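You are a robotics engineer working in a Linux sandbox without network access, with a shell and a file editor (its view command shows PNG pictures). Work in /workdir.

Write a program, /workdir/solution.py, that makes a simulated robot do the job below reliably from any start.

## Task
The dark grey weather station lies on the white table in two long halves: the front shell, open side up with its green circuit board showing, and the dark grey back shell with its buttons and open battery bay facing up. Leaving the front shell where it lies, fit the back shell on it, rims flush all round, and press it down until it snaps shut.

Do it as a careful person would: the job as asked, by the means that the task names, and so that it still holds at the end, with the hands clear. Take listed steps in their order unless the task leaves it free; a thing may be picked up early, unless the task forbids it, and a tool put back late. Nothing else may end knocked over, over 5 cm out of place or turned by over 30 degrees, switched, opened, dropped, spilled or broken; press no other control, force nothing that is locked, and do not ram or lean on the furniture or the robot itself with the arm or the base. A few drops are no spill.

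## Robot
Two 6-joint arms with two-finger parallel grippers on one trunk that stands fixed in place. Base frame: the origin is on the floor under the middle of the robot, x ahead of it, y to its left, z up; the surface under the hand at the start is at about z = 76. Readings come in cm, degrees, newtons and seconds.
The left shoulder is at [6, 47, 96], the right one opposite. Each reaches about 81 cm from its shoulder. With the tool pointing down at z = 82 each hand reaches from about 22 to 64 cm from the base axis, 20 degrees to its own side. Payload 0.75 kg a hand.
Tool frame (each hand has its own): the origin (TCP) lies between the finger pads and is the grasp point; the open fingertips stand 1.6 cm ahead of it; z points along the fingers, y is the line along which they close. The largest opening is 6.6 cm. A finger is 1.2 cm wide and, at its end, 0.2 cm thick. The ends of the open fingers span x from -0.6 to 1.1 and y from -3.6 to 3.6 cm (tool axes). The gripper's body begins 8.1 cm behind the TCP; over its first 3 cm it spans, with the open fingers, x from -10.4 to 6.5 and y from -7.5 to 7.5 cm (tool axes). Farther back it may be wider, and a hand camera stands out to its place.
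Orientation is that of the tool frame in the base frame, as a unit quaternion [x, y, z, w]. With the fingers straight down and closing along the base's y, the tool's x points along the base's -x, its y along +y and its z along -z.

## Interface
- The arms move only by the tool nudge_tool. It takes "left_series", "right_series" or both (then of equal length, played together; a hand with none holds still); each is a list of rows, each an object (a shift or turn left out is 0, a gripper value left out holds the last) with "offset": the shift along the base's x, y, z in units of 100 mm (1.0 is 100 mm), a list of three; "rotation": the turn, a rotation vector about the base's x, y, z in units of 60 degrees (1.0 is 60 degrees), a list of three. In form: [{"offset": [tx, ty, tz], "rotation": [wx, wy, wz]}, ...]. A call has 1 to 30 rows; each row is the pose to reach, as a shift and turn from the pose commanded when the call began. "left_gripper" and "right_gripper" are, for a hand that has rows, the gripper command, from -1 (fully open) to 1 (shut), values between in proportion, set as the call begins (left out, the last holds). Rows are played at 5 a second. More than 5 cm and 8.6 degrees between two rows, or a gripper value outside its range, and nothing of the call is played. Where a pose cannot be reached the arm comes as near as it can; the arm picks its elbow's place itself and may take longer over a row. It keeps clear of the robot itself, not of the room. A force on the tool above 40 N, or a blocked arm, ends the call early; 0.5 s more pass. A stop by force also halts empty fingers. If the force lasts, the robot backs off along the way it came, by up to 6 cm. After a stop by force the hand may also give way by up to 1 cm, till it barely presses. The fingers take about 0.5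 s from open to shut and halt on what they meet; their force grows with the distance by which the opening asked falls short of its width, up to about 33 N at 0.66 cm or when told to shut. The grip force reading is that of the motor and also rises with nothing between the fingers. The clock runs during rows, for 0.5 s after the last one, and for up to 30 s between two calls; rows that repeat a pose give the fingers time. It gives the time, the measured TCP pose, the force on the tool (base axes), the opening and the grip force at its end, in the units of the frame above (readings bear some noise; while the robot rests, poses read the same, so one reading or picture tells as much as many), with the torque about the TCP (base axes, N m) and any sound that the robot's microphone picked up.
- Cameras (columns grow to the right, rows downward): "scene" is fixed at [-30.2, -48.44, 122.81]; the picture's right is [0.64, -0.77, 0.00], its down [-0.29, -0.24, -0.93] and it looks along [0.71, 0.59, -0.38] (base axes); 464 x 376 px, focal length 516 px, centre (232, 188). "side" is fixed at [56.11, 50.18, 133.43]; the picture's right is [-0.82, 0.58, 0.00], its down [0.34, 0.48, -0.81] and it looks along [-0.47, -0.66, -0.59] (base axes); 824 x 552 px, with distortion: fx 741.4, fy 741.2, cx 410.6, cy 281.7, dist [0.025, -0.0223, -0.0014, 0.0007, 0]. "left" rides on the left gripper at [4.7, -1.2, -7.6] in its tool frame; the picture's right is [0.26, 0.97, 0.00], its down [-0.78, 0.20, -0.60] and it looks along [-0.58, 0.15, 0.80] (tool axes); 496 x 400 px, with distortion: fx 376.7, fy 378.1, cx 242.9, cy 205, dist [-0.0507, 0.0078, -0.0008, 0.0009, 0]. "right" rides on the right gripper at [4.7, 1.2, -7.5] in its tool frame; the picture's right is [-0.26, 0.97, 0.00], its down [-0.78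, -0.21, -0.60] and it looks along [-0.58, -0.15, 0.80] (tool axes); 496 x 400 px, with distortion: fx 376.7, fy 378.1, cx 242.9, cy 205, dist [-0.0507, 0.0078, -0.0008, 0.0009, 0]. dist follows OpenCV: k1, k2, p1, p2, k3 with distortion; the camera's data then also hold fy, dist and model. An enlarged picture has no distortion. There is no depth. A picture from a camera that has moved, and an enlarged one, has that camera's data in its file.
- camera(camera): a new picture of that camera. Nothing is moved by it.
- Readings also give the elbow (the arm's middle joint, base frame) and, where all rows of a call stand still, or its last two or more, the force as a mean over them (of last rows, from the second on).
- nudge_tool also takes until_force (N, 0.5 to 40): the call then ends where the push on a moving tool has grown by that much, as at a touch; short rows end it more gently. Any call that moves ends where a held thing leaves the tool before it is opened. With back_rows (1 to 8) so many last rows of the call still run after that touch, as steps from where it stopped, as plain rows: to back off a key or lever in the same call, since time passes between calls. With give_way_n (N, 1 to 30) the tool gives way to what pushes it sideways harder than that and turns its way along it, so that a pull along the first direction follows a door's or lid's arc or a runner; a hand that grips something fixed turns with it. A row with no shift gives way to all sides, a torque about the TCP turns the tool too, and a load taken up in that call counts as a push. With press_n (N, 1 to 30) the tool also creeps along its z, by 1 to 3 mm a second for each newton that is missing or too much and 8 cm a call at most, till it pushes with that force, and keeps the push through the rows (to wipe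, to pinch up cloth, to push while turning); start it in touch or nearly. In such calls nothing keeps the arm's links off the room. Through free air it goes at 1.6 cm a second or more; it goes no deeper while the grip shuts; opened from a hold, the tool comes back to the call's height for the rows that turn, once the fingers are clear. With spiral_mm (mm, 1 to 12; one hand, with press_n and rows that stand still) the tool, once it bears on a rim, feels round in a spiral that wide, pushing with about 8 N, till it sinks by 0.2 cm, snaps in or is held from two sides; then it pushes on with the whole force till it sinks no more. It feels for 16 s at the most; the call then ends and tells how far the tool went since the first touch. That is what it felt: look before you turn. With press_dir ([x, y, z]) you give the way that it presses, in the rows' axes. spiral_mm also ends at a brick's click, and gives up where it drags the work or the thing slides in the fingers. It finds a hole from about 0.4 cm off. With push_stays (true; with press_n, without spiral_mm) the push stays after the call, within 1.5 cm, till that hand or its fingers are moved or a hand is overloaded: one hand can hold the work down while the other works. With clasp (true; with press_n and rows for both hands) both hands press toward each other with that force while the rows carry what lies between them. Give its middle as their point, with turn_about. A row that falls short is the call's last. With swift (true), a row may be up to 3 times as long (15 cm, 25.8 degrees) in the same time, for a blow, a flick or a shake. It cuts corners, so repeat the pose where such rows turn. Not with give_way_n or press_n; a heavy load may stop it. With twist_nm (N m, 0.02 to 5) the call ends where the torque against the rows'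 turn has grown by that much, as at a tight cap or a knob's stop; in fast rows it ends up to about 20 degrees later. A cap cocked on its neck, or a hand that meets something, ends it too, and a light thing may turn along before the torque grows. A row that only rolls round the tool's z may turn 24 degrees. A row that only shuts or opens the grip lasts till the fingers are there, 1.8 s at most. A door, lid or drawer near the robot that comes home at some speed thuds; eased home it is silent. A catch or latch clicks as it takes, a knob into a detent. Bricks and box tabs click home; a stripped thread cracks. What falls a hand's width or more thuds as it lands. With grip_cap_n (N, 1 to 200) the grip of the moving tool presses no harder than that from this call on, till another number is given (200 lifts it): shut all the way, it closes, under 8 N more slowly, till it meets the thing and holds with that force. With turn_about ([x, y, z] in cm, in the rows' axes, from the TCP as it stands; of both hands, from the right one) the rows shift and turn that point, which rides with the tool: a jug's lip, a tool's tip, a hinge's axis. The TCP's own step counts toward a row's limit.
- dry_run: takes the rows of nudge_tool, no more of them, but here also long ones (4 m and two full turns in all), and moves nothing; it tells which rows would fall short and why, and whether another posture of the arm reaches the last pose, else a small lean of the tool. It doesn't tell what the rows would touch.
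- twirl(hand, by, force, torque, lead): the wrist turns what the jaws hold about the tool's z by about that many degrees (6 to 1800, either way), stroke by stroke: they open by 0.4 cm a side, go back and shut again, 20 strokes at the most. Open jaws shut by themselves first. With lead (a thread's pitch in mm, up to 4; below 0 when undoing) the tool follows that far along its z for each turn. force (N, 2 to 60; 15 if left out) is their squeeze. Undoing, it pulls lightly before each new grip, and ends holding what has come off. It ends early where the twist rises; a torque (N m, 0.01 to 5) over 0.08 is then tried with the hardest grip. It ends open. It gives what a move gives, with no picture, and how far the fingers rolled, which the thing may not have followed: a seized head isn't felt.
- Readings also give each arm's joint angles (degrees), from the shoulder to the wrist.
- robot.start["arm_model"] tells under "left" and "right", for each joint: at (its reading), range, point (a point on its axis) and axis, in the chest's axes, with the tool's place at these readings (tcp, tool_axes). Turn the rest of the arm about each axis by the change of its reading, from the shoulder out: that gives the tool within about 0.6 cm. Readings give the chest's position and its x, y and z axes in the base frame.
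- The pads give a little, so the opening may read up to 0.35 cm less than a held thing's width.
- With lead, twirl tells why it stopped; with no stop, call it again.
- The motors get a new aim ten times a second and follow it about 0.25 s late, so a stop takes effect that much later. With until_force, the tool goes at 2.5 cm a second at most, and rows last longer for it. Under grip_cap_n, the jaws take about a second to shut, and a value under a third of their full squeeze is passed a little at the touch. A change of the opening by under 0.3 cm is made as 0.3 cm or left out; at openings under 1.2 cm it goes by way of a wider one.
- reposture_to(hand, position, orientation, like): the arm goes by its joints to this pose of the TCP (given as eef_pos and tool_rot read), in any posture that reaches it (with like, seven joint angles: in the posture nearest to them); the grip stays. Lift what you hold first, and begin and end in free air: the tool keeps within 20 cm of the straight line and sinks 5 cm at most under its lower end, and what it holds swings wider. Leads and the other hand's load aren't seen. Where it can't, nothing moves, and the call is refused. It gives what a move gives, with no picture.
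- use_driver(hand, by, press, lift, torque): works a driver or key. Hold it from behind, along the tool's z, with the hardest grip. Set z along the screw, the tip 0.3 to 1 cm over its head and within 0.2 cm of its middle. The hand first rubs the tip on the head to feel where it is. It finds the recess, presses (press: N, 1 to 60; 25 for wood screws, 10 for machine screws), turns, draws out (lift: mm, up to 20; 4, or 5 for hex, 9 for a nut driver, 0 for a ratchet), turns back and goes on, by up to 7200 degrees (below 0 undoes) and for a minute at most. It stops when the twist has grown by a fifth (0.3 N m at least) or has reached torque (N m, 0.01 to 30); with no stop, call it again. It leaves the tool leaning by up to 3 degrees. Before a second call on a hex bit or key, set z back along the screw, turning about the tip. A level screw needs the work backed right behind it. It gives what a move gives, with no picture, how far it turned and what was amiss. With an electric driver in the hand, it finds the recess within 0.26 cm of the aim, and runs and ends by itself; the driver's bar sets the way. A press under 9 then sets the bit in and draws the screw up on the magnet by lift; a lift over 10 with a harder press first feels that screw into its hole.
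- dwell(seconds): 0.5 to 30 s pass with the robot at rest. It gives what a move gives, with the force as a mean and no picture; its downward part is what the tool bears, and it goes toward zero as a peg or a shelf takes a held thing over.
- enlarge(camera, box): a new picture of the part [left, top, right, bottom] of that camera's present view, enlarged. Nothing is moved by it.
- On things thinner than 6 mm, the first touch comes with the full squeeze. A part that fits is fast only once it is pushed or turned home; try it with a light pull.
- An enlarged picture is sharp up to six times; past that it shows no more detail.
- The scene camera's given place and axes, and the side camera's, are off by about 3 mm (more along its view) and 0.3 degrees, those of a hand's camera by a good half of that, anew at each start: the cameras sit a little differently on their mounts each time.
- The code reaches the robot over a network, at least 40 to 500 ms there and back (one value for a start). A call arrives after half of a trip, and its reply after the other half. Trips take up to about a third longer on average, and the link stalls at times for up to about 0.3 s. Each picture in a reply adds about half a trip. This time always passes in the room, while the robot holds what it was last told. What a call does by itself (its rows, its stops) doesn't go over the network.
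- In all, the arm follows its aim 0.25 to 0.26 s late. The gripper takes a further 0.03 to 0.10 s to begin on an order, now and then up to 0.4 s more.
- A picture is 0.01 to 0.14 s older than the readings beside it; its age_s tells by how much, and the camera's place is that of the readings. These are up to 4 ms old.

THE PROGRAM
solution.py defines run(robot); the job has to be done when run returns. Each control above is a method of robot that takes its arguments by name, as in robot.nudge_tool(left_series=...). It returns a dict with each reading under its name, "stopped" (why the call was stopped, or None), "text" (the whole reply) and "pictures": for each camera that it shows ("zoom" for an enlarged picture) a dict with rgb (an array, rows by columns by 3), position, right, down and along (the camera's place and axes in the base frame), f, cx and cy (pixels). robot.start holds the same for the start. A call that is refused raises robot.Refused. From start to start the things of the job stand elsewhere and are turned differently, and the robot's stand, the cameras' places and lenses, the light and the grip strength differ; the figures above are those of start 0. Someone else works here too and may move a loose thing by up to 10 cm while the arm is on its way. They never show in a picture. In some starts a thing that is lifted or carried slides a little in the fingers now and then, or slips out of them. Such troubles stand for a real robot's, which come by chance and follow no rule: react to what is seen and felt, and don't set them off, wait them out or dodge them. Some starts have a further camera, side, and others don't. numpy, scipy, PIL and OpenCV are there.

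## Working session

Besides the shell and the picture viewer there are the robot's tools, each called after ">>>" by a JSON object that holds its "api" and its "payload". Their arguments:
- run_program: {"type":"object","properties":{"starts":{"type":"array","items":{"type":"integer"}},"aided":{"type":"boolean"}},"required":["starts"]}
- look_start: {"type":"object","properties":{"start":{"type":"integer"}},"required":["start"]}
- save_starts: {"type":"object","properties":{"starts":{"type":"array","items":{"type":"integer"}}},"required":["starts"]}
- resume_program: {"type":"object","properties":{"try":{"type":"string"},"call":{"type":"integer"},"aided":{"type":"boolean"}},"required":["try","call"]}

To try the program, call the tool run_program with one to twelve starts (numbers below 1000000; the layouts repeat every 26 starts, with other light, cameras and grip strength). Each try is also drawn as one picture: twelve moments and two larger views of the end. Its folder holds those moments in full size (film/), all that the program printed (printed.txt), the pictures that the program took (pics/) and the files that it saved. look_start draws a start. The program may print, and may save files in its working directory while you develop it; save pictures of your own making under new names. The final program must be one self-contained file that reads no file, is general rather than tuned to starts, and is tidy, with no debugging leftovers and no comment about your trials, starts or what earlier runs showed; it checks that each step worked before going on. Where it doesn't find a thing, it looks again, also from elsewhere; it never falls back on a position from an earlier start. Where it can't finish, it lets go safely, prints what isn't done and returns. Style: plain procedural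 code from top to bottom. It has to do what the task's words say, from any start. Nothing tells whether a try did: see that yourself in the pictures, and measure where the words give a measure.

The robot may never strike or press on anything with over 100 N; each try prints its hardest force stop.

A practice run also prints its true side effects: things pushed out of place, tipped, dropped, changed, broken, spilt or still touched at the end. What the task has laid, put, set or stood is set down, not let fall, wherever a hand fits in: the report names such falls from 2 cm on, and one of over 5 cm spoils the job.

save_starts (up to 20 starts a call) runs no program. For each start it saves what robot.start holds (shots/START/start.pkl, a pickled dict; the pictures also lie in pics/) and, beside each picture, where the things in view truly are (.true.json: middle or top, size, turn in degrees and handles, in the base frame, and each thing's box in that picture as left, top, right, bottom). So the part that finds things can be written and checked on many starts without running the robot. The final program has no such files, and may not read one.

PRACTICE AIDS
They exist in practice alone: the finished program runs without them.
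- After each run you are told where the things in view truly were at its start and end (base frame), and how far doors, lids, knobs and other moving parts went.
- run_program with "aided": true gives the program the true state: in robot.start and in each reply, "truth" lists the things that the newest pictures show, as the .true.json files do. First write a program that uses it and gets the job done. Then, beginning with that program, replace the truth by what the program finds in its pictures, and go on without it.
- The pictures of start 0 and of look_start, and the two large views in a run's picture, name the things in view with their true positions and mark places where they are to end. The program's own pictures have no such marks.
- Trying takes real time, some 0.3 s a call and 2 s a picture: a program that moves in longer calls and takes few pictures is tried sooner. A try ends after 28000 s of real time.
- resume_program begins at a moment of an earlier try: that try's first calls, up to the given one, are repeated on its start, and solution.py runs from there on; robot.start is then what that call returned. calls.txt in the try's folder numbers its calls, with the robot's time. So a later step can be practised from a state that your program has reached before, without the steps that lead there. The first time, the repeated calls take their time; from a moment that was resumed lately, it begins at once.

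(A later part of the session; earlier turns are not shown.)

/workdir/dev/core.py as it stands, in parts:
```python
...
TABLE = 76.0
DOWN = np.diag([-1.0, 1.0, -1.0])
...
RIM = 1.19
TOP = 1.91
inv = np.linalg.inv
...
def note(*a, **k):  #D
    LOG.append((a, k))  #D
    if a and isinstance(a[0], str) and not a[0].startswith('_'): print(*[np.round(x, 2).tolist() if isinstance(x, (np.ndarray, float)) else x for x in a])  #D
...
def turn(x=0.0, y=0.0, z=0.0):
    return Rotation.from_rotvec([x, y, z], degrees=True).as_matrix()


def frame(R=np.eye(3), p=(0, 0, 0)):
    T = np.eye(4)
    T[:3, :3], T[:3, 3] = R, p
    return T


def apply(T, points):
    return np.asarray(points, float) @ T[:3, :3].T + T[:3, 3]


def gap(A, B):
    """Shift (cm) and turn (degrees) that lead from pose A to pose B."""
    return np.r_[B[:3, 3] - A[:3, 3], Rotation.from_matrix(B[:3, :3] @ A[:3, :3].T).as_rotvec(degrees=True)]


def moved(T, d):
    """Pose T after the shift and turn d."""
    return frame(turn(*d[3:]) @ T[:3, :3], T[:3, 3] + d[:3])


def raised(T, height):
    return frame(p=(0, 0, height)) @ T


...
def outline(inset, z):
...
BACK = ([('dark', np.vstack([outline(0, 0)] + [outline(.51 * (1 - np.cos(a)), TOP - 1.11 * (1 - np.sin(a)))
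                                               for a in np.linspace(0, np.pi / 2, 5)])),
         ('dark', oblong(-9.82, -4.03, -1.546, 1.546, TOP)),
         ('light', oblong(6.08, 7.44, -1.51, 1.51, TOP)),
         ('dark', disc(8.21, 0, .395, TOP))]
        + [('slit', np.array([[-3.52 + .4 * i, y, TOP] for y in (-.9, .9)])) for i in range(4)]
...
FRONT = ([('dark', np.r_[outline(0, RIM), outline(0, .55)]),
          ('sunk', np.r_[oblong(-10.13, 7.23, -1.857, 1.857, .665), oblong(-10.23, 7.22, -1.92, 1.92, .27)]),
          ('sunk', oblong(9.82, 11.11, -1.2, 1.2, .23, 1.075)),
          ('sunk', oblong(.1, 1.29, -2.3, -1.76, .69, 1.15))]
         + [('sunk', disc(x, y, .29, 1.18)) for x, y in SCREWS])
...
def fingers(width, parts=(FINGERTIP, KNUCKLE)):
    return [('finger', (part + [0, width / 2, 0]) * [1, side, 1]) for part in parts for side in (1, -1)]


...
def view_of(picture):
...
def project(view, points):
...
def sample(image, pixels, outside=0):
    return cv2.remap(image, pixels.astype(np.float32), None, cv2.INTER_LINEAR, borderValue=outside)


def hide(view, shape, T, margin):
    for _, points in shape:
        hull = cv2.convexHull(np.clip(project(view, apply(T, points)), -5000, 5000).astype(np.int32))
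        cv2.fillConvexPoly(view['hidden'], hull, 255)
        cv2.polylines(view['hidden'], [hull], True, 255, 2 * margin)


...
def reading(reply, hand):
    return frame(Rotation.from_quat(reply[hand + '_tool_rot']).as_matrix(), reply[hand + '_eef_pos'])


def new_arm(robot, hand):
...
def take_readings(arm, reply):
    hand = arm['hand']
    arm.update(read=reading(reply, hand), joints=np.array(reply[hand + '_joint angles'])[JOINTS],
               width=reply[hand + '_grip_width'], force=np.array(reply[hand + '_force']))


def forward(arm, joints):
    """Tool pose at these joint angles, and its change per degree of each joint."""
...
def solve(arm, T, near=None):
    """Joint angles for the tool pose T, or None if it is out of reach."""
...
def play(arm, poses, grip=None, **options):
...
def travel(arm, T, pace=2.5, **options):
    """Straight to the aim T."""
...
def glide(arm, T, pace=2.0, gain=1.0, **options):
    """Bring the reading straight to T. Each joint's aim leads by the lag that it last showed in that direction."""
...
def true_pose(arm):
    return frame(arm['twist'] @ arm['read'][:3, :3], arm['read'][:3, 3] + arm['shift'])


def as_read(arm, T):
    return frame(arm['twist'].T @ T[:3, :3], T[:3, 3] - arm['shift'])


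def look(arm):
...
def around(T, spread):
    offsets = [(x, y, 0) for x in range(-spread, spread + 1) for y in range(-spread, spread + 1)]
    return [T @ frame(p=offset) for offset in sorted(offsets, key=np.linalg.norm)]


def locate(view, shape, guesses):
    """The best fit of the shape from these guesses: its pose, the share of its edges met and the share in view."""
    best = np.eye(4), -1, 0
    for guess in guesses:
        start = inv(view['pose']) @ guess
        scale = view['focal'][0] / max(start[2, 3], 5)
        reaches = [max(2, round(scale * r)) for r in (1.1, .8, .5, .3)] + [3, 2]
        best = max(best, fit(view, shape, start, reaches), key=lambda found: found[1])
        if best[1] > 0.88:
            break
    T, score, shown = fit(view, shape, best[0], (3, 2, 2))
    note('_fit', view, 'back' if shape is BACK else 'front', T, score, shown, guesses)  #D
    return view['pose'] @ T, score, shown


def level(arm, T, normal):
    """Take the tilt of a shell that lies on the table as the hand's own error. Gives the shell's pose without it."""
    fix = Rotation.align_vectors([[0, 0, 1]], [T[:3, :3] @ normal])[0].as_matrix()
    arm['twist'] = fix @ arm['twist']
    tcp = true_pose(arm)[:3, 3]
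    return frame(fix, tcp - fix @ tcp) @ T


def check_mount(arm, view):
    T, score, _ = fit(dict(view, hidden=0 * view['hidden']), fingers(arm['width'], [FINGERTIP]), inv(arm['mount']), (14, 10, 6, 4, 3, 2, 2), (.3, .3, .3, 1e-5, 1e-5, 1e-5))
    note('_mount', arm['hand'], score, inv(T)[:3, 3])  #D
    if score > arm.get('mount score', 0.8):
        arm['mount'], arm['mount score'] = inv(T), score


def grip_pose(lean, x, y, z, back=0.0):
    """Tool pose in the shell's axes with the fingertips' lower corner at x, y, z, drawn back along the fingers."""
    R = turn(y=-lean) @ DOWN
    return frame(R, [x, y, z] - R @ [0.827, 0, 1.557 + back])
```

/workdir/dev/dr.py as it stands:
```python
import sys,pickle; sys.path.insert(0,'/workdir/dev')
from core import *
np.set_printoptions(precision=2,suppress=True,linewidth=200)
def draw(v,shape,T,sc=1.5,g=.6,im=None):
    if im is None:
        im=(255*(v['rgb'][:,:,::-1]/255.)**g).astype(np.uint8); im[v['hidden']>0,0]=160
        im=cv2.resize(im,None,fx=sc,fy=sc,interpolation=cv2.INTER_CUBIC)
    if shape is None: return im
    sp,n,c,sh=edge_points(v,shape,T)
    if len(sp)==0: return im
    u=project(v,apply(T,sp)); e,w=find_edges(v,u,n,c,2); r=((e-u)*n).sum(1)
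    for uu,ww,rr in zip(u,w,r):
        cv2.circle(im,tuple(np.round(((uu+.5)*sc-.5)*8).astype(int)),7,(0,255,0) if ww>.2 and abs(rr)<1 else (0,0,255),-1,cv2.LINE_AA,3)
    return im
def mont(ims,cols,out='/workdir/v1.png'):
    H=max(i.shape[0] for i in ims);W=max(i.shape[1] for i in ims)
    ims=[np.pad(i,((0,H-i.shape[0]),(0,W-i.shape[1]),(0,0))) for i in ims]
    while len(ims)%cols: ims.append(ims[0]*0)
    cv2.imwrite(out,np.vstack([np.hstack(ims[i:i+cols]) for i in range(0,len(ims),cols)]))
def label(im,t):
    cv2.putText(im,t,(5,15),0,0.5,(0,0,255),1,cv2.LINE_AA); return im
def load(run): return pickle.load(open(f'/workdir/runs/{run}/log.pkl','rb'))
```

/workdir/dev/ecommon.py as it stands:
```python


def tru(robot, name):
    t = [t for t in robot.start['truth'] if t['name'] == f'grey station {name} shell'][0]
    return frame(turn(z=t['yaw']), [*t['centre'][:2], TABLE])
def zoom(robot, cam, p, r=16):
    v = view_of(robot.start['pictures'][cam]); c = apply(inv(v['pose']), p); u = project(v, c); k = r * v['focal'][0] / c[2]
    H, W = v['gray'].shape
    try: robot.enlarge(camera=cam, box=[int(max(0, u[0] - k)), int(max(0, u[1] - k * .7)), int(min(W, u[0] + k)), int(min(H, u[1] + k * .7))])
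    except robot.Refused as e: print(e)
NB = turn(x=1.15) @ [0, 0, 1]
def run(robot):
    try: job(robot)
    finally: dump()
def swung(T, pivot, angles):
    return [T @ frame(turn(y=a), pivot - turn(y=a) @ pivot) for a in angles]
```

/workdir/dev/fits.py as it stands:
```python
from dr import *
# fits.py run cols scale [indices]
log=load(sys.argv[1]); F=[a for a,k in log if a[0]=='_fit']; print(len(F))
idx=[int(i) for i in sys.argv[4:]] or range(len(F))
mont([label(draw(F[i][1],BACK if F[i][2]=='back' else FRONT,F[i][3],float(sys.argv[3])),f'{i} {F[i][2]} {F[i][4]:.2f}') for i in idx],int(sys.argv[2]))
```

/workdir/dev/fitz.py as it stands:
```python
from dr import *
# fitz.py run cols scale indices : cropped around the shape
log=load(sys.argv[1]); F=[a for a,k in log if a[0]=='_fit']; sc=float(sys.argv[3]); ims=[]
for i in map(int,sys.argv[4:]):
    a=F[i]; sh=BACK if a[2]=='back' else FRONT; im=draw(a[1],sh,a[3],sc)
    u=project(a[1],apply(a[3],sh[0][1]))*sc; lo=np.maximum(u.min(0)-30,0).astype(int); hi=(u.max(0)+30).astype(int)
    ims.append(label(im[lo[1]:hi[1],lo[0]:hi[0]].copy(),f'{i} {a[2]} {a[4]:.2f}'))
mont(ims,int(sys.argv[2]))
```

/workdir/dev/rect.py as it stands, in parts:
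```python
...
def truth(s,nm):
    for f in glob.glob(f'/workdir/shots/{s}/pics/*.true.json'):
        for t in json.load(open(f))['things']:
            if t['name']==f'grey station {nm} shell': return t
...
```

View /workdir/v1.png

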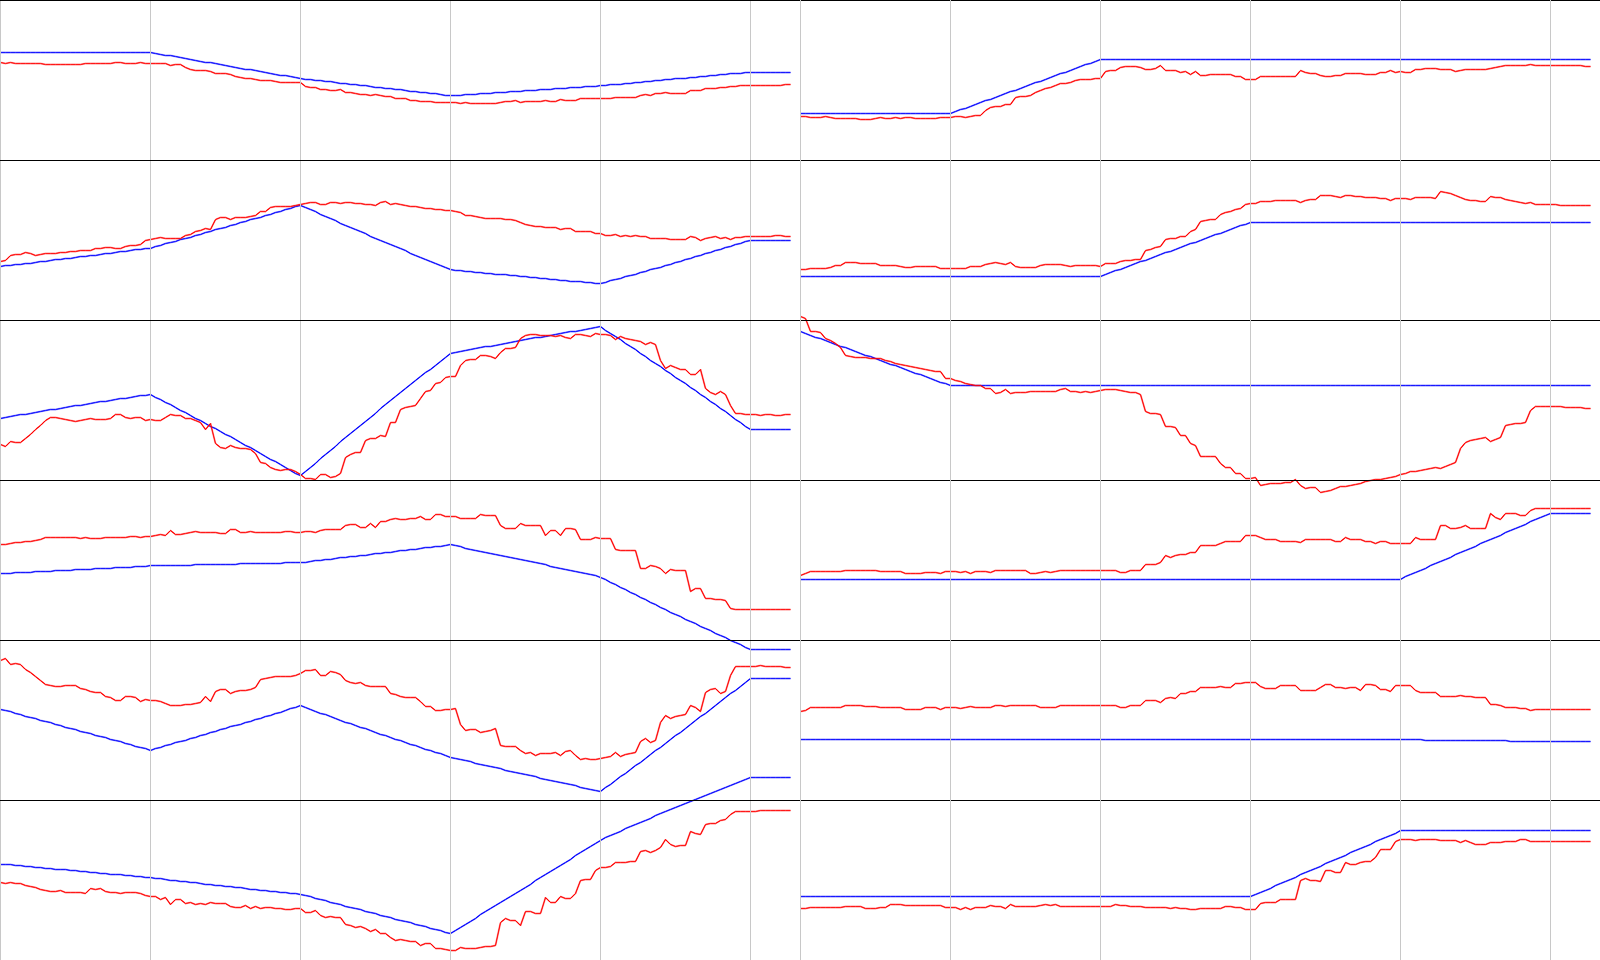

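```bash
cd /workdir; cat > dev/e14.py <<'E'
def job(robot):
    L = new_arm(robot, 'left'); front = tru(robot, 'front'); rng = np.random.default_rng(0)
    g = grip_pose(25, -6.3, 2.38, .55); G = front @ frame(p=(0, 0, RIM + 8)) @ g
    travel(L, raised(G, 3)); travel(L, G, pace=.5)
    D = np.array([.9, -3.4, -1.5, 1.3, 1.5, 1.3])
    for name, d, shares in (('1row', D, [0, 0]), ('2row', D, [.5, 0, 0]), ('4row', D, [.75, .5, .25, 0, 0]), ('big2', 1.6 * D, [.5, 0, 0]), ('ease', D, [.6, .3, 0, 0, 0, 0])):
        E = []; U = []
        for i in range(10):
            T = moved(G, rng.uniform(-1, 1, 6) * [.15, .15, .15, .4, .4, .4]); q = solve(L, T)
            play(L, [forward(L, q + s * d)[0] for s in [.5, 1, 1, 1] + shares])
            ends = [[-11.7, 0, 0], [11.7, 0, 0]]
            E.append(np.r_[(apply(inv(front) @ L['read'] @ inv(g), ends) - apply(inv(front) @ T @ inv(g), ends)).ravel(), solve(L, L['read']) - q])
        E = np.array(E)[1:]; note(name, E[:, :6].mean(0), 'sd', E[:, :6].std(0), E[:, 6:].std(0))
E
cat dev/core.py dev/ecommon.py dev/e14.py > solution.py
```

```text
(no output)
```

>>> {"api": "run_program", "payload": {"starts": [4,9], "aided": true}}

```text
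start 4: the program ran to its end; ended at 121 s after 52 calls; force stops 0; side effects: none; picture: runs/021_start4/film.png
truly, at the start (base frame, cm): grey station front shell middle [33.5, -14.3, 76.7], turned -89.0 degrees; grey station alarm button middle [33.2, 10.5, 77.8], slid to -0.0 (shut 0.0, open 0.1); grey station hour button middle [34.4, 10.5, 77.8], slid to -0.0 (shut 0.0, open 0.1); grey station unit button middle [35.6, 10.5, 77.8], slid to -0.0 (shut 0.0, open 0.1); grey station back shell middle [35.0, 15.0, 77.0], turned -90.0 degrees; grey station channel button middle [36.8, 10.5, 77.7], slid to -0.0 (shut 0.0, open 0.1); grey station second battery slot spring middle [34.3, 19.4, 77.0], slid to -0.0 (shut 0.0, open 0.2); grey station first battery slot spring middle [35.8, 24.3, 77.0], slid to -0.0 (shut 0.0, open 0.2); grey station talk button middle [33.6, -26.2, 76.8], slid to -0.0 (shut 0.0, open 0.1); cross-head screwdriver middle [53.0, 14.5, 76.9], turned -70.0 degrees; plastic pry tool middle [48.8, 0.9, 76.3], turned -94.0 degrees; circuit brush middle [48.8, -35.3, 76.9], turned 86.0 degrees; stand cord middle [56.6, -40.8, 76.5]; sensor channel switch middle [62.4, 27.4, 78.9], slid to 0.0 (shut 0.0, open 1.6); sensor send button middle [65.2, 24.1, 78.7], slid to -0.0 (shut 0.0, open 0.1); tester button middle [50.4, 43.4, 78.4], slid to -0.0 (shut 0.0, open 0.1)
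truly, at the end (base frame, cm): grey station front shell middle [33.5, -14.3, 76.7], turned -89.0 degrees; plastic pry tool middle [48.8, 0.9, 76.3], turned -94.0 degrees; grey station unit button middle [35.6, 10.5, 77.8], slid to -0.0 (shut 0.0, open 0.1); grey station hour button middle [34.4, 10.5, 77.8], slid to -0.0 (shut 0.0, open 0.1); grey station channel button middle [36.8, 10.5, 77.7], slid to -0.0 (shut 0.0, open 0.1); grey station alarm button middle [33.2, 10.5, 77.8], slid to -0.0 (shut 0.0, open 0.1); grey station talk button middle [33.6, -26.2, 76.8], slid to -0.0 (shut 0.0, open 0.1); grey station back shell middle [35.0, 15.0, 77.0], turned -90.0 degrees; grey station second battery slot spring middle [34.3, 19.4, 77.0], slid to -0.0 (shut 0.0, open 0.2); circuit brush middle [48.8, -35.3, 76.9], turned 86.0 degrees; cross-head screwdriver middle [53.0, 14.5, 76.9], turned -70.0 degrees; grey station first battery slot spring middle [35.8, 24.3, 77.0], slid to -0.0 (shut 0.0, open 0.2); weather station stand middle [67.8, 7.4, 78.9], turned -134.0 degrees; stand cord middle [56.6, -40.8, 76.5]; grey station battery cover middle [72.6, -25.9, 76.2], turned -154.0 degrees; sensor send button middle [65.2, 24.1, 78.7], slid to -0.0 (shut 0.0, open 0.1)
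truly, parts that move: grey station alarm button slides from 0 (shut) to 1 (open) mm: -0 at the start, -0 to -0 on the way, -0 at the end; grey station hour button slides from 0 (shut) to 1 (open) mm: -0 at the start, -0 to -0 on the way, -0 at the end; grey station unit button slides from 0 (shut) to 1 (open) mm: -0 at the start, -0 to -0 on the way, -0 at the end; grey station channel button slides from 0 (shut) to 1 (open) mm: -0 at the start, -0 to -0 on the way, -0 at the end; grey station second battery slot spring slides from 0 (shut) to 2 (open) mm: -0 at the start, -0 to -0 on the way, -0 at the end; grey station first battery slot spring slides from 0 (shut) to 2 (open) mm: -0 at the start, -0 to -0 on the way, -0 at the end; grey station talk button slides from 0 (shut) to 1 (open) mm: -0 at the start, -0 to -0 on the way, -0 at the end; sensor channel switch slides from 0 (shut) to 16 (open) mm: 0 at the start, 0 to 0 on the way, 0 at the end
1row [-0.14, -0.16, 0.45, -0.14, -0.31, 0.51] sd [0.11, 0.14, 0.16, 0.11, 0.16, 0.26] [0.11, 0.5, 0.73, 0.22, 0.4, 0.17]
2row [-0.07, -0.19, 0.43, -0.07, -0.38, 0.52] sd [0.1, 0.12, 0.13, 0.1, 0.09, 0.16] [0.11, 0.33, 0.5, 0.2, 0.3, 0.22]
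4row [-0.05, -0.15, 0.36, -0.05, -0.34, 0.44] sd [0.06, 0.07, 0.1, 0.06, 0.05, 0.11] [0.08, 0.13, 0.26, 0.17, 0.2, 0.15]
big2 [-0.12, -0.19, 0.47, -0.12, -0.36, 0.59] sd [0.21, 0.11, 0.16, 0.21, 0.12, 0.17] [0.17, 0.52, 0.92, 0.23, 0.45, 0.35]
ease [-0.07, -0.26, 0.35, -0.08, -0.45, 0.45] sd [0.06, 0.11, 0.09, 0.06, 0.13, 0.1] [0.08, 0.28, 0.58, 0.16, 0.4, 0.19]

start 9: the program ran to its end; ended at 112 s after 52 calls; force stops 1, the hardest at 40 N; side effects: none; picture: runs/021_start9/film.png
truly, at the start (base frame, cm): grey station front shell middle [35.6, -12.8, 76.7], turned -90.0 degrees; grey station first battery slot spring middle [35.8, 29.3, 77.0], slid to -0.0 (shut 0.0, open 0.2); cross-head screwdriver middle [53.0, 19.5, 76.9], turned -70.0 degrees; grey station second battery slot spring middle [34.3, 24.4, 77.0], slid to -0.0 (shut 0.0, open 0.2); grey station back shell middle [35.0, 20.0, 77.0], turned -90.0 degrees; grey station channel button middle [36.8, 15.5, 77.7], slid to -0.0 (shut 0.0, open 0.1); grey station unit button middle [35.6, 15.5, 77.8], slid to -0.0 (shut 0.0, open 0.1); grey station hour button middle [34.4, 15.5, 77.8], slid to -0.0 (shut 0.0, open 0.1); grey station alarm button middle [33.2, 15.5, 77.8], slid to -0.0 (shut 0.0, open 0.1); sensor channel switch middle [62.4, 32.4, 78.9], slid to 0.0 (shut 0.0, open 1.6); circuit brush middle [48.8, -30.3, 76.9], turned 86.0 degrees; plastic pry tool middle [48.8, 5.9, 76.3], turned -94.0 degrees; sensor send button middle [65.2, 29.1, 78.7], slid to -0.0 (shut 0.0, open 0.1); outdoor sensor middle [63.5, 33.5, 77.3], turned -82.0 degrees; sensor cover middle [63.0, 37.1, 78.6], turned -82.0 degrees; tester button middle [50.4, 48.4, 78.4], slid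 to -0.0 (shut 0.0, open 0.1)
truly, at the end (base frame, cm): grey station front shell middle [35.6, -12.8, 76.7], turned -90.0 degrees; plastic pry tool middle [48.8, 5.9, 76.3], turned -94.0 degrees; grey station channel button middle [36.8, 15.5, 77.7], slid to -0.0 (shut 0.0, open 0.1); grey station unit button middle [35.6, 15.5, 77.8], slid to -0.0 (shut 0.0, open 0.1); grey station hour button middle [34.4, 15.5, 77.8], slid to -0.0 (shut 0.0, open 0.1); grey station alarm button middle [33.2, 15.5, 77.8], slid to -0.0 (shut 0.0, open 0.1); circuit brush middle [48.8, -30.3, 76.9], turned 86.0 degrees; grey station back shell middle [35.0, 20.0, 77.0], turned -90.0 degrees; cross-head screwdriver middle [53.0, 19.5, 76.9], turned -70.0 degrees; grey station second battery slot spring middle [34.3, 24.4, 77.0], slid to -0.0 (shut 0.0, open 0.2); weather station stand middle [67.8, 12.4, 78.9], turned -134.0 degrees; stand cord middle [56.6, -35.8, 76.5]; grey station first battery slot spring middle [35.8, 29.3, 77.0], slid to -0.0 (shut 0.0, open 0.2); grey station battery cover middle [72.6, -20.9, 76.2], turned -154.0 degrees; screw tray middle [67.0, -33.5, 76.8], turned -95.0 degrees; sensor send button middle [65.2, 29.1, 78.7], slid to -0.0 (shut 0.0, open 0.1)
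truly, parts that move: grey station first battery slot spring slides from 0 (shut) to 2 (open) mm: -0 at the start, -0 to -0 on the way, -0 at the end; grey station second battery slot spring slides from 0 (shut) to 2 (open) mm: -0 at the start, -0 to -0 on the way, -0 at the end; grey station channel button slides from 0 (shut) to 1 (open) mm: -0 at the start, -0 to -0 on the way, -0 at the end; grey station unit button slides from 0 (shut) to 1 (open) mm: -0 at the start, -0 to -0 on the way, -0 at the end; grey station hour button slides from 0 (shut) to 1 (open) mm: -0 at the start, -0 to -0 on the way, -0 at the end; grey station alarm button slides from 0 (shut) to 1 (open) mm: -0 at the start, -0 to -0 on the way, -0 at the end; sensor channel switch slides from 0 (shut) to 16 (open) mm: 0 at the start, 0 to 0 on the way, 0 at the end; sensor send button slides from 0 (shut) to 1 (open) mm: -0 at the start, -0 to -0 on the way, -0 at the end
STOP left stopped in row 15 (left hand): the force on the tool passed its limit at 40 N (the readings are from after the stop) (hand on the other arm); the commanded pose is now the measured one
1row [-2.45, 2.86, 1.3, -2.61, 5.67, 1.58] sd [0.16, 0.12, 0.17, 0.16, 0.16, 0.25] [0.18, 0.46, 0.67, 0.2, 0.48, 0.35]
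2row [-2.56, 2.83, 1.32, -2.73, 5.64, 1.61] sd [0.09, 0.13, 0.16, 0.09, 0.14, 0.2] [0.14, 0.34, 0.65, 0.17, 0.44, 0.23]
4row [-2.52, 2.74, 1.3, -2.69, 5.51, 1.6] sd [0.08, 0.1, 0.09, 0.08, 0.1, 0.09] [0.11, 0.19, 0.46, 0.18, 0.33, 0.23]
big2 [-2.58, 2.71, 1.45, -2.75, 5.51, 1.73] sd [0.15, 0.23, 0.13, 0.14, 0.22, 0.18] [0.2, 0.37, 0.67, 0.15, 0.3, 0.33]
ease [-2.54, 2.72, 1.31, -2.7, 5.52, 1.58] sd [0.08, 0.09, 0.17, 0.08, 0.09, 0.21] [0.1, 0.27, 0.28, 0.13, 0.16, 0.18]
```

```bash
cd /workdir; cat > dev/e15.py <<'E'
STACK = [('dark', np.r_[BACK[0][1], outline(0, -.75)])] + BACK[1:]
def tr(r):
    t = {x['name'][13:]: x for x in r['truth']}
    return [(t[n]['centre'], t[n].get('yaw')) for n in ('front shell', 'back shell') if n in t]
def job(robot):
    class F: pass
    f = F(); f.start = pickle.load(open('/workdir/shots/9/start.pkl', 'rb'))
    L = new_arm(f, 'left'); Rr = new_arm(f, 'right'); L['robot'] = Rr['robot'] = robot
    check_mount(Rr, view_of(f.start['pictures']['right']))
    f.enlarge = robot.enlarge; f.Refused = robot.Refused; r = robot.dwell(seconds=.5)
    for a in (L, Rr): take_readings(a, r); a['aim'] = a['read'].copy()
    travel(L, raised(L['aim'], 5), pace=1); travel(L, moved(L['aim'], np.array([0, 35, 15, 0, 0, 0])))
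    T = frame(turn(z=-88), [36, -13, TABLE + RIM])
    def goto(G, spread, pace=1, **kw):
        nonlocal T
        r = glide(Rr, as_read(Rr, T @ G), pace=pace, **kw); old = T
        T, sc, sh = locate(look(Rr), STACK, around(T, spread)); T = level(Rr, T, [0, 0, 1]); note(' at', sc, sh, gap(np.eye(4), inv(G) @ inv(T) @ true_pose(Rr)), 'shell', gap(old, T)[[0, 1, 2, 5]])
        return r
    W = frame(turn(z=180) @ DOWN, [15.7, 0, 18.7]); goto(W, 2)
    def push(x, y, a, w):
        C = frame(turn(z=a), [x, y, -1.3])
        goto(C @ grip_pose(20.5, -2.2, 0, 4.6), 1, pace=2.5, grip=1 - w / 3.3)
        goto(C @ grip_pose(20.5, -1.6, 0, .5), 1)
        goto(C @ grip_pose(20.5, -.94 + .25, 0, .5), 0, pace=.15)
        zoom(f, 'side', T[:3, 3], 14)
        glide(Rr, as_read(Rr, T @ C @ grip_pose(20.5, -2, 0, .6)), pace=.5)
        r = glide(Rr, as_read(Rr, T @ C @ grip_pose(20.5, -2.2, 0, 6))); note('pushed', a, tr(r))
    for pushes in ([(11.2, 0, 180, 6.6), (0, 3.58, -86.6, 6.6)], [(0, -3.58, 86.6, 6.6)]):
        for p in pushes: push(*p)
        P = frame(turn(z=180) @ DOWN, [1.5, 0, TOP + 1.56])
        goto(raised(P, 6), 1, pace=2.5); glide(Rr, as_read(Rr, T @ raised(P, .3)), pace=1, grip=1)
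        r = play(Rr, [Rr['aim']] * 20, press_n=24); note('press', Rr['force'], r.get('heard'), tr(r))
        travel(Rr, raised(Rr['aim'], 8)); play(Rr, [Rr['aim']] * 3, grip=-1)
        if r.get('heard'): break
E
cat dev/core.py dev/ecommon.py dev/e15.py > solution.py; sed -i "s/'back' if shape is BACK else 'front', T/shape, T/" solution.py dev/core.py; sed -i "s/BACK if F\[i\]\[2\]=='back' else FRONT/F[i][2]/; s/{F\[i\]\[2\]} //" dev/fits.py; sed -i "s/BACK if a\[2\]=='back' else FRONT/a[2]/; s/{a\[2\]} //" dev/fitz.py
```

```text
(no output)
```

>>> {"api": "resume_program", "payload": {"try": "014_start9", "call": 219, "aided": true}}

```text
start 9: the program ran to its end; ended at 264 s after 29 calls; force stops 0; side effects: none; picture: runs/022_start9/film.png
truly, at the start (base frame, cm): grey station front shell middle [35.6, -12.8, 76.7], turned -90.0 degrees; grey station first battery slot spring middle [35.8, 29.3, 77.0], slid to -0.0 (shut 0.0, open 0.2); cross-head screwdriver middle [53.0, 19.5, 76.9], turned -70.0 degrees; grey station second battery slot spring middle [34.3, 24.4, 77.0], slid to -0.0 (shut 0.0, open 0.2); grey station back shell middle [35.0, 20.0, 77.0], turned -90.0 degrees; grey station channel button middle [36.8, 15.5, 77.7], slid to -0.0 (shut 0.0, open 0.1); grey station unit button middle [35.6, 15.5, 77.8], slid to -0.0 (shut 0.0, open 0.1); grey station hour button middle [34.4, 15.5, 77.8], slid to -0.0 (shut 0.0, open 0.1); grey station alarm button middle [33.2, 15.5, 77.8], slid to -0.0 (shut 0.0, open 0.1); sensor channel switch middle [62.4, 32.4, 78.9], slid to 0.0 (shut 0.0, open 1.6); circuit brush middle [48.8, -30.3, 76.9], turned 86.0 degrees; plastic pry tool middle [48.8, 5.9, 76.3], turned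 -94.0 degrees; sensor send button middle [65.2, 29.1, 78.7], slid to -0.0 (shut 0.0, open 0.1); outdoor sensor middle [63.5, 33.5, 77.3], turned -82.0 degrees; sensor cover middle [63.0, 37.1, 78.6], turned -82.0 degrees; tester button middle [50.4, 48.4, 78.4], slid to -0.0 (shut 0.0, open 0.1)
truly, at the end (base frame, cm): grey station front shell middle [35.6, -14.3, 76.7], turned -84.0 degrees; grey station back shell middle [35.6, -14.3, 78.2], turned -84.0 degrees; grey station hour button middle [35.4, -18.8, 78.9], slid to -0.0 (shut 0.0, open 0.1); grey station unit button middle [36.6, -18.7, 78.9], slid to -0.0 (shut 0.0, open 0.1); grey station alarm button middle [34.2, -18.9, 78.9], slid to -0.0 (shut 0.0, open 0.1); grey station channel button middle [37.8, -18.6, 78.9], slid to -0.0 (shut 0.0, open 0.1); grey station second battery slot spring middle [34.4, -9.9, 78.1], slid to -0.0 (shut 0.0, open 0.2); grey station first battery slot spring middle [35.4, -4.9, 78.1], slid to -0.0 (shut 0.0, open 0.2); circuit brush middle [48.8, -30.3, 76.9], turned 86.0 degrees; cross-head screwdriver middle [53.0, 19.5, 76.9], turned -70.0 degrees; plastic pry tool middle [48.8, 5.9, 76.3], turned -94.0 degrees; stand cord middle [56.6, -35.8, 76.5]; sensor cover middle [63.0, 37.1, 78.6], turned -82.0 degrees; sensor send button middle [65.2, 29.1, 78.7], slid to -0.0 (shut 0.0, open 0.1); outdoor sensor middle [63.5, 33.5, 77.3], turned -82.0 degrees; battery tester middle [52.0, 51.5, 77.1], turned -96.0 degrees
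truly, parts that move: grey station first battery slot spring slides from 0 (shut) to 2 (open) mm: -0 at the start, -0 to -0 on the way, -0 at the end; grey station second battery slot spring slides from 0 (shut) to 2 (open) mm: -0 at the start, -0 to -0 on the way, -0 at the end; grey station channel button slides from 0 (shut) to 1 (open) mm: -0 at the start, -0 to -0 on the way, -0 at the end; grey station unit button slides from 0 (shut) to 1 (open) mm: -0 at the start, -0 to -0 on the way, -0 at the end; grey station hour button slides from 0 (shut) to 1 (open) mm: -0 at the start, -0 to -0 on the way, -0 at the end; grey station alarm button slides from 0 (shut) to 1 (open) mm: -0 at the start, -0 to -0 on the way, -0 at the end; sensor channel switch slides from 0 (shut) to 16 (open) mm: 0 at the start, 0 to 0 on the way, 0 at the end; sensor send button slides from 0 (shut) to 1 (open) mm: -0 at the start, -0 to -0 on the way, -0 at the end
 at 0.92 1.0 [-0.73, 0.3, 0.18, 1.52, 3.87, 0.59] shell [0.19, -0.75, 0.17, 0.88]
 at 0.86 0.97 [-0.41, 0.94, 0.49, -2.91, -1.79, -1.51] shell [1.32, -0.71, 0.42, -2.66]
 at 0.74 0.88 [-0.15, -0.12, 0.08, 0.04, -0.5, 0.02] shell [0.05, -0.17, -0.06, -0.31]
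 at 0.77 0.87 [0.43, 0.28, 0.09, -0.64, 0.21, 0.31] shell [-0.11, 0.15, -0.0, -0.05]
pushed 180 [([35.9, -14.0, 76.7], -84.0), ([35.9, -14.0, 78.3], -86.0)]
 at 0.84 0.52 [1.24, 1.93, -0.01, 0.42, -0.04, 5.9] shell [-1.43, 1.03, 0.01, 5.37]
 at 0.76 0.36 [-0.07, -0.25, -0.41, -1.19, 0.44, -0.98] shell [-0.05, -0.05, -0.15, -1.26]
 at 0.89 0.34 [0.47, 0.17, 0.3, -1.06, -0.9, 0.04] shell [-0.15, -0.09, 0.0, -0.59]
pushed -86.6 [([35.8, -14.1, 76.7], -84.0), ([35.7, -14.1, 78.3], -85.0)]
 at 0.69 0.52 [0.29, -0.53, -0.65, 0.8, -2.22, -1.49] shell [-0.53, 0.48, -0.26, -0.53]
press [-4.3, -6.9, 30.1] snap [([36.2, -13.5, 76.7], -84.0), ([36.2, -13.5, 78.1], -84.0)]
```

>>> {"api": "resume_program", "payload": {"try": "014_start9", "call": 260, "aided": true}}

```text
start 9: the program ran to its end; ended at 303 s after 29 calls; force stops 0; side effects: none; picture: runs/023_start9/film.png
truly, at the start (base frame, cm): grey station front shell middle [35.6, -12.8, 76.7], turned -90.0 degrees; grey station first battery slot spring middle [35.8, 29.3, 77.0], slid to -0.0 (shut 0.0, open 0.2); cross-head screwdriver middle [53.0, 19.5, 76.9], turned -70.0 degrees; grey station second battery slot spring middle [34.3, 24.4, 77.0], slid to -0.0 (shut 0.0, open 0.2); grey station back shell middle [35.0, 20.0, 77.0], turned -90.0 degrees; grey station channel button middle [36.8, 15.5, 77.7], slid to -0.0 (shut 0.0, open 0.1); grey station unit button middle [35.6, 15.5, 77.8], slid to -0.0 (shut 0.0, open 0.1); grey station hour button middle [34.4, 15.5, 77.8], slid to -0.0 (shut 0.0, open 0.1); grey station alarm button middle [33.2, 15.5, 77.8], slid to -0.0 (shut 0.0, open 0.1); sensor channel switch middle [62.4, 32.4, 78.9], slid to 0.0 (shut 0.0, open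 1.6); circuit brush middle [48.8, -30.3, 76.9], turned 86.0 degrees; plastic pry tool middle [48.8, 5.9, 76.3], turned -94.0 degrees; sensor send button middle [65.2, 29.1, 78.7], slid to -0.0 (shut 0.0, open 0.1); outdoor sensor middle [63.5, 33.5, 77.3], turned -82.0 degrees; sensor cover middle [63.0, 37.1, 78.6], turned -82.0 degrees; tester button middle [50.4, 48.4, 78.4], slid to -0.0 (shut 0.0, open 0.1)
truly, at the end (base frame, cm): grey station front shell middle [35.5, -14.7, 76.7], turned -83.0 degrees; grey station back shell middle [35.5, -14.7, 78.2], turned -83.0 degrees; grey station hour button middle [35.5, -19.2, 78.9], slid to -0.0 (shut 0.0, open 0.1); grey station unit button middle [36.7, -19.1, 78.9], slid to -0.0 (shut 0.0, open 0.1); grey station alarm button middle [34.3, -19.4, 78.9], slid to -0.0 (shut 0.0, open 0.1); grey station channel button middle [37.9, -18.9, 78.9], slid to -0.0 (shut 0.0, open 0.1); grey station second battery slot spring middle [34.2, -10.4, 78.1], slid to -0.0 (shut 0.0, open 0.2); grey station first battery slot spring middle [35.1, -5.3, 78.1], slid to -0.0 (shut 0.0, open 0.2); circuit brush middle [48.8, -30.3, 76.9], turned 86.0 degrees; plastic pry tool middle [48.8, 5.9, 76.3], turned -94.0 degrees; cross-head screwdriver middle [53.0, 19.5, 76.9], turned -70.0 degrees; stand cord middle [56.6, -35.8, 76.5]; sensor cover middle [63.0, 37.1, 78.6], turned -82.0 degrees; sensor send button middle [65.2, 29.1, 78.7], slid to -0.0 (shut 0.0, open 0.1); outdoor sensor middle [63.5, 33.5, 77.3], turned -82.0 degrees; battery tester middle [52.0, 51.5, 77.1], turned -96.0 degrees
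truly, parts that move: grey station first battery slot spring slides from 0 (shut) to 2 (open) mm: -0 at the start, -0 to -0 on the way, -0 at the end; grey station second battery slot spring slides from 0 (shut) to 2 (open) mm: -0 at the start, -0 to -0 on the way, -0 at the end; grey station channel button slides from 0 (shut) to 1 (open) mm: -0 at the start, -0 to -0 on the way, -0 at the end; grey station unit button slides from 0 (shut) to 1 (open) mm: -0 at the start, -0 to -0 on the way, -0 at the end; grey station hour button slides from 0 (shut) to 1 (open) mm: -0 at the start, -0 to -0 on the way, -0 at the end; grey station alarm button slides from 0 (shut) to 1 (open) mm: -0 at the start, -0 to -0 on the way, -0 at the end; sensor channel switch slides from 0 (shut) to 16 (open) mm: 0 at the start, 0 to 0 on the way, 0 at the end; sensor send button slides from 0 (shut) to 1 (open) mm: -0 at the start, -0 to -0 on the way, -0 at the end
 at 0.94 1.0 [-0.95, 0.98, 0.08, 1.3, 3.83, 2.8] shell [0.41, -0.96, 0.17, 2.78]
 at 0.87 0.97 [-0.54, 0.99, 0.35, -2.61, -1.49, -1.49] shell [1.34, -0.62, 0.43, -2.54]
 at 0.74 0.88 [-0.04, 0.17, 0.33, -0.65, -0.51, -0.07] shell [0.12, -0.19, -0.08, -0.31]
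 at 0.76 0.87 [0.45, 0.26, 0.2, -0.5, 0.09, 0.22] shell [-0.1, 0.04, 0.03, -0.04]
pushed 180 [([36.2, -14.3, 76.7], -83.0), ([36.3, -14.3, 78.3], -84.0)]
 at 0.86 0.52 [1.27, 1.68, -0.19, -0.57, 0.35, 5.35] shell [-1.51, 0.98, -0.15, 4.55]
 at 0.82 0.37 [0.02, -0.11, -0.4, -0.54, -0.09, -0.8] shell [0.07, -0.05, 0.04, -0.73]
 at 0.85 0.34 [0.41, -0.0, 0.41, -0.46, -0.41, 0.35] shell [-0.27, -0.12, -0.01, 0.13]
pushed -86.6 [([35.9, -14.4, 76.7], -82.0), ([35.9, -14.4, 78.3], -83.0)]
 at 0.7 0.53 [0.45, -0.58, -0.76, 1.51, -1.95, -1.9] shell [-0.6, 0.51, -0.31, -1.05]
press [0.2, -1.5, 31.5] snap [([36.3, -13.8, 76.7], -83.0), ([36.3, -13.8, 78.1], -83.0)]
```

```bash
cd /workdir/dev; python fits.py 022_start9 4 0.85
```

```text
8
```

View /workdir/v1.png

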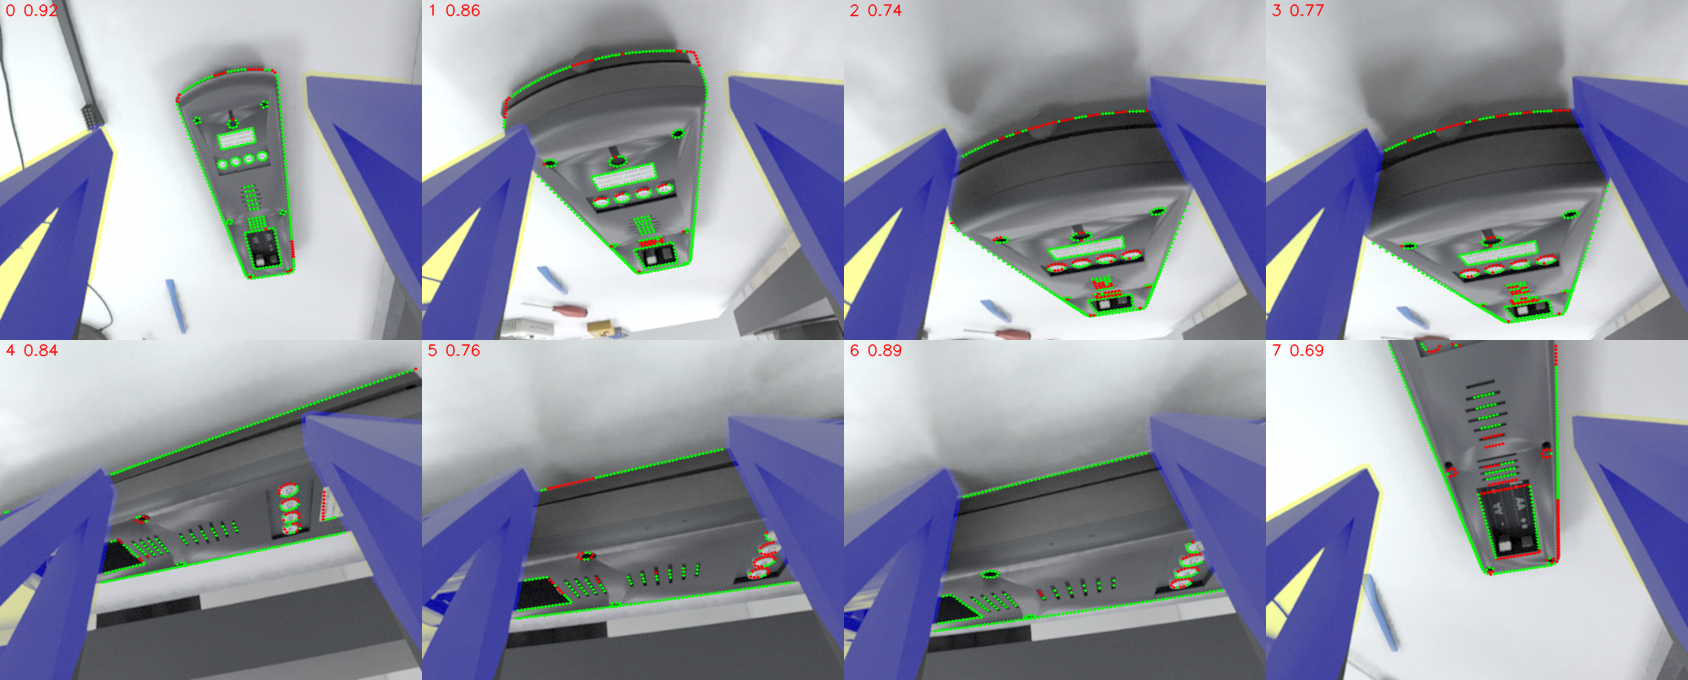

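```bash
cd /workdir/dev; cat > t13.py <<'E'
from dr import *
import json,time
from rect import truth
def candidates(view, height, count=3):
    """Poses in which the shell's outline covers a dark patch with light table around it."""
    x, y = np.mgrid[10:80:.5, -60:60:.5]
    points = apply(inv(view['pose']), np.dstack([x, y, np.full(x.shape, height + 1)]))
    pixels = project(view, points)
    gray = sample(view['gray'], pixels, np.nan)
    gray[(points[..., 2] < 3) | (sample(view['hidden'], pixels) > 0)] = np.nan
    if np.isfinite(gray).sum() < 500:
        return []
    dark = np.nan_to_num(np.clip(3 - 5 * gray / np.nanpercentile(gray, 90), -1, 1)).astype(np.float32)
    angles, merit = range(0, 360, 6), []
    for angle in angles:
        corners = np.round(apply(frame(turn(z=angle)), outline(0, 0))[:, 1::-1] * 2 + 32).astype(np.int32)
        inside = cv2.fillConvexPoly(np.zeros((65, 65), np.float32), corners, 1)
        ring = cv2.dilate(inside, np.ones((11, 11))) - cv2.dilate(inside, np.ones((3, 3)))
        merit.append(cv2.filter2D(dark, -1, inside / inside.sum() - ring / ring.sum(), borderType=cv2.BORDER_CONSTANT))
    merit, poses = np.array(merit), []
    for _ in range(count):
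        k, i, j = np.unravel_index(merit.argmax(), merit.shape)
        if merit[k, i, j] > 0.6:
            poses += [frame(turn(z=angles[k] + flip), [x[i, j], y[i, j], height]) for flip in (0, 180)]
        merit[:, np.hypot(x - x[i, j], y - y[i, j]) < 8] = 0
    return poses
if __name__=='__main__':
  for s in range(26):
    st=pickle.load(open(f'/workdir/shots/{s}/start.pkl','rb')); out=[]; t0=time.time()
    for name,shape in (('front',FRONT),('back',BACK)):
        t=truth(s,name); Tt=frame(turn(z=t['yaw']),[*t['centre'][:2],TABLE]); o=name[0]+':'
        for cam,p in st['pictures'].items():
            v=view_of(p)
            if cam in('left','right'): hide(v,fingers(6.6),inv(inv(reading(st,cam))@v['pose']),5)
            res=[]
            for c in candidates(v,TABLE):
                T,sc,sh=locate(v,shape,around(c,1)); d=gap(Tt,T)
                ok=np.hypot(*d[:2])<4 and abs(d[5])<12
                plaus=abs(d[2])<4 and T[2,2]>.97
                if plaus: res.append((sc,sh,ok))
            g=max([r for r in res if r[2]],default=None); b=max([r for r in res if not r[2]],default=None)
            if g or (b and b[0]>.55): o+=f" {cam[:2]} "+(f"+{g[0]:.2f}/{g[1]:.1f}" if g else '')+(f" -{b[0]:.2f}/{b[1]:.1f}" if b and b[0]>.55 else '')
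        out.append(o)
    print(s,' | '.join(out),f'{time.time()-t0:.0f}s')
E
python t13.py
```

```text
0 f: sc +0.93/1.0 ri +0.99/0.3 -0.57/0.2 si +0.98/1.0 | b: sc +0.86/1.0 -0.60/1.0 ri  -0.65/0.3 le +0.89/0.8 si +0.99/0.6 7s
1 f: sc +0.91/1.0 -0.57/0.8 ri +0.92/1.0 si +0.98/1.0 | b: sc +0.99/0.9 -0.62/1.0 le +0.85/0.8 si +0.99/0.6 7s
2 f: sc +0.85/1.0 -0.62/0.8 si +0.89/1.0 -0.62/1.0 | b: sc +0.94/0.8 -0.64/1.0 le +0.94/0.7 si +0.94/1.0 7s
3 f: sc +0.93/1.0 -0.57/0.9 ri +0.93/1.0 si +0.89/1.0 -0.60/1.0 | b: sc +0.99/0.9 -0.57/1.0 le +0.92/0.7 si +0.94/1.0 -0.56/1.0 7s
4 f: sc +0.96/1.0 -0.59/1.0 si +0.84/1.0 -0.65/1.0 | b: sc +0.99/1.0 -0.56/1.0 le +0.83/0.9 si +0.97/1.0 -0.55/1.0 7s
5 f: sc +0.87/1.0 -0.62/1.0 ri +0.97/0.8 si +0.95/1.0 -0.63/1.0 | b: sc +0.93/1.0 -0.64/1.0 si +0.93/1.0 8s
6 f: sc +0.93/1.0 -0.56/1.0 ri  -0.93/0.6 si +0.97/1.0 -0.55/0.8 | b: sc +0.93/1.0 -0.56/1.0 le +0.93/0.7 si +1.00/0.9 -0.56/1.0 8s
7 f: sc +0.93/1.0 -0.59/1.0 ri +0.98/0.4 si +0.85/1.0 -0.63/1.0 | b: sc +0.99/0.9 -0.59/1.0 ri  -0.63/0.4 le +0.90/0.8 si +0.97/1.0 -0.56/1.0 7s
8 f: sc +0.96/1.0 -0.62/1.0 le  -0.64/0.3 si +0.99/1.0 | b: sc +0.91/1.0 -0.57/1.0 le +0.97/0.3 -0.61/0.2 si +0.98/1.0 8s
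9 f: sc  -0.59/1.0 si +0.99/1.0 | b: sc +0.82/1.0 si +0.99/0.9 7s
10 f: sc +0.93/1.0 -0.59/1.0 ri +0.97/0.5 si +0.87/1.0 -0.61/1.0 | b: sc +0.88/1.0 -0.58/1.0 ri  -0.59/0.5 si +0.93/1.0 8s
11 f: sc +0.93/1.0 -0.60/0.8 si +0.96/1.0 -0.61/1.0 | b: sc +0.99/0.9 -0.63/1.0 le +0.90/0.8 si +0.93/1.0 8s
12 f: sc +0.90/1.0 -0.58/0.9 ri +0.95/1.0 si +0.99/1.0 -0.56/1.0 | b: sc +0.98/0.8 si +1.00/1.0 -0.55/1.0 8s
13 f: sc +0.96/1.0 -0.59/1.0 si +0.96/1.0 -0.58/1.0 | b: sc +0.94/1.0 -0.56/1.0 si +0.97/1.0 7s
14 f: sc +0.93/1.0 -0.63/1.0 si +0.91/1.0 -0.70/1.0 | b: sc +0.96/0.9 -0.56/1.0 le +0.97/1.0 si +0.94/1.0 -0.56/1.0 5s
15 f: sc +0.91/1.0 -0.57/1.0 ri +0.93/0.8 si +0.98/1.0 | b: sc +0.87/1.0 -0.58/1.0 si +0.98/0.9 7s
16 f: sc +0.92/1.0 -0.63/1.0 ri +0.93/0.7 si +0.97/1.0 -0.56/1.0 | b: sc +0.92/1.0 le +0.90/0.9 si +0.98/1.0 -0.56/1.0 7s
17 f: sc +0.96/1.0 -0.56/1.0 ri +0.98/0.5 si +0.97/1.0 | b: sc +0.99/1.0 -0.58/1.0 ri  -0.62/0.5 le +0.89/1.0 si +0.99/0.6 -0.56/1.0 7s
18 f: sc +0.93/1.0 -0.56/1.0 ri +0.80/0.5 si +0.99/1.0 | b: sc +0.99/0.9 -0.62/1.0 le +0.86/0.9 si +1.00/0.9 -0.56/1.0 8s
19 f: sc +0.92/1.0 -0.59/0.7 ri +0.97/0.7 si +0.92/1.0 -0.59/1.0 | b: sc +0.97/0.7 le +0.83/0.9 si +0.96/1.0 -0.56/1.0 8s
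20 f: sc +0.92/1.0 ri +0.84/0.8 le  -0.56/0.6 si +0.98/1.0 | b: sc +0.92/0.7 le +0.92/0.7 si +0.99/0.9 8s
21 f: sc +0.97/1.0 -0.57/1.0 ri +0.97/0.5 si +0.93/1.0 -0.63/1.0 | b: sc +1.00/1.0 -0.55/1.0 le +0.98/0.5 si +0.97/1.0 -0.60/1.0 7s
22 f: sc +0.92/1.0 -0.56/1.0 le  -0.67/0.3 si +0.95/1.0 -0.61/1.0 | b: sc +0.85/1.0 -0.56/1.0 le +0.98/0.3 -0.73/0.3 si +0.97/1.0 -0.57/1.0 7s
23 f: sc +0.95/1.0 -0.62/0.6 le  -0.67/0.3 si +0.98/1.0 | b: sc +0.99/0.7 le +0.98/0.3 -0.71/0.2 si +0.66/0.9 7s
24 f: sc +0.97/1.0 -0.62/1.0 ri +0.98/0.8 si +0.97/1.0 -0.55/1.0 | b: sc +0.89/1.0 -0.61/1.0 le +0.86/0.9 si +0.99/1.0 -0.56/1.0 8s
25 f: sc +0.93/1.0 ri +0.97/0.9 si +0.91/1.0 -0.66/1.0 | b: sc +0.99/0.7 -0.55/1.0 le +0.96/0.9 si +0.98/1.0 -0.55/1.0 8s
```

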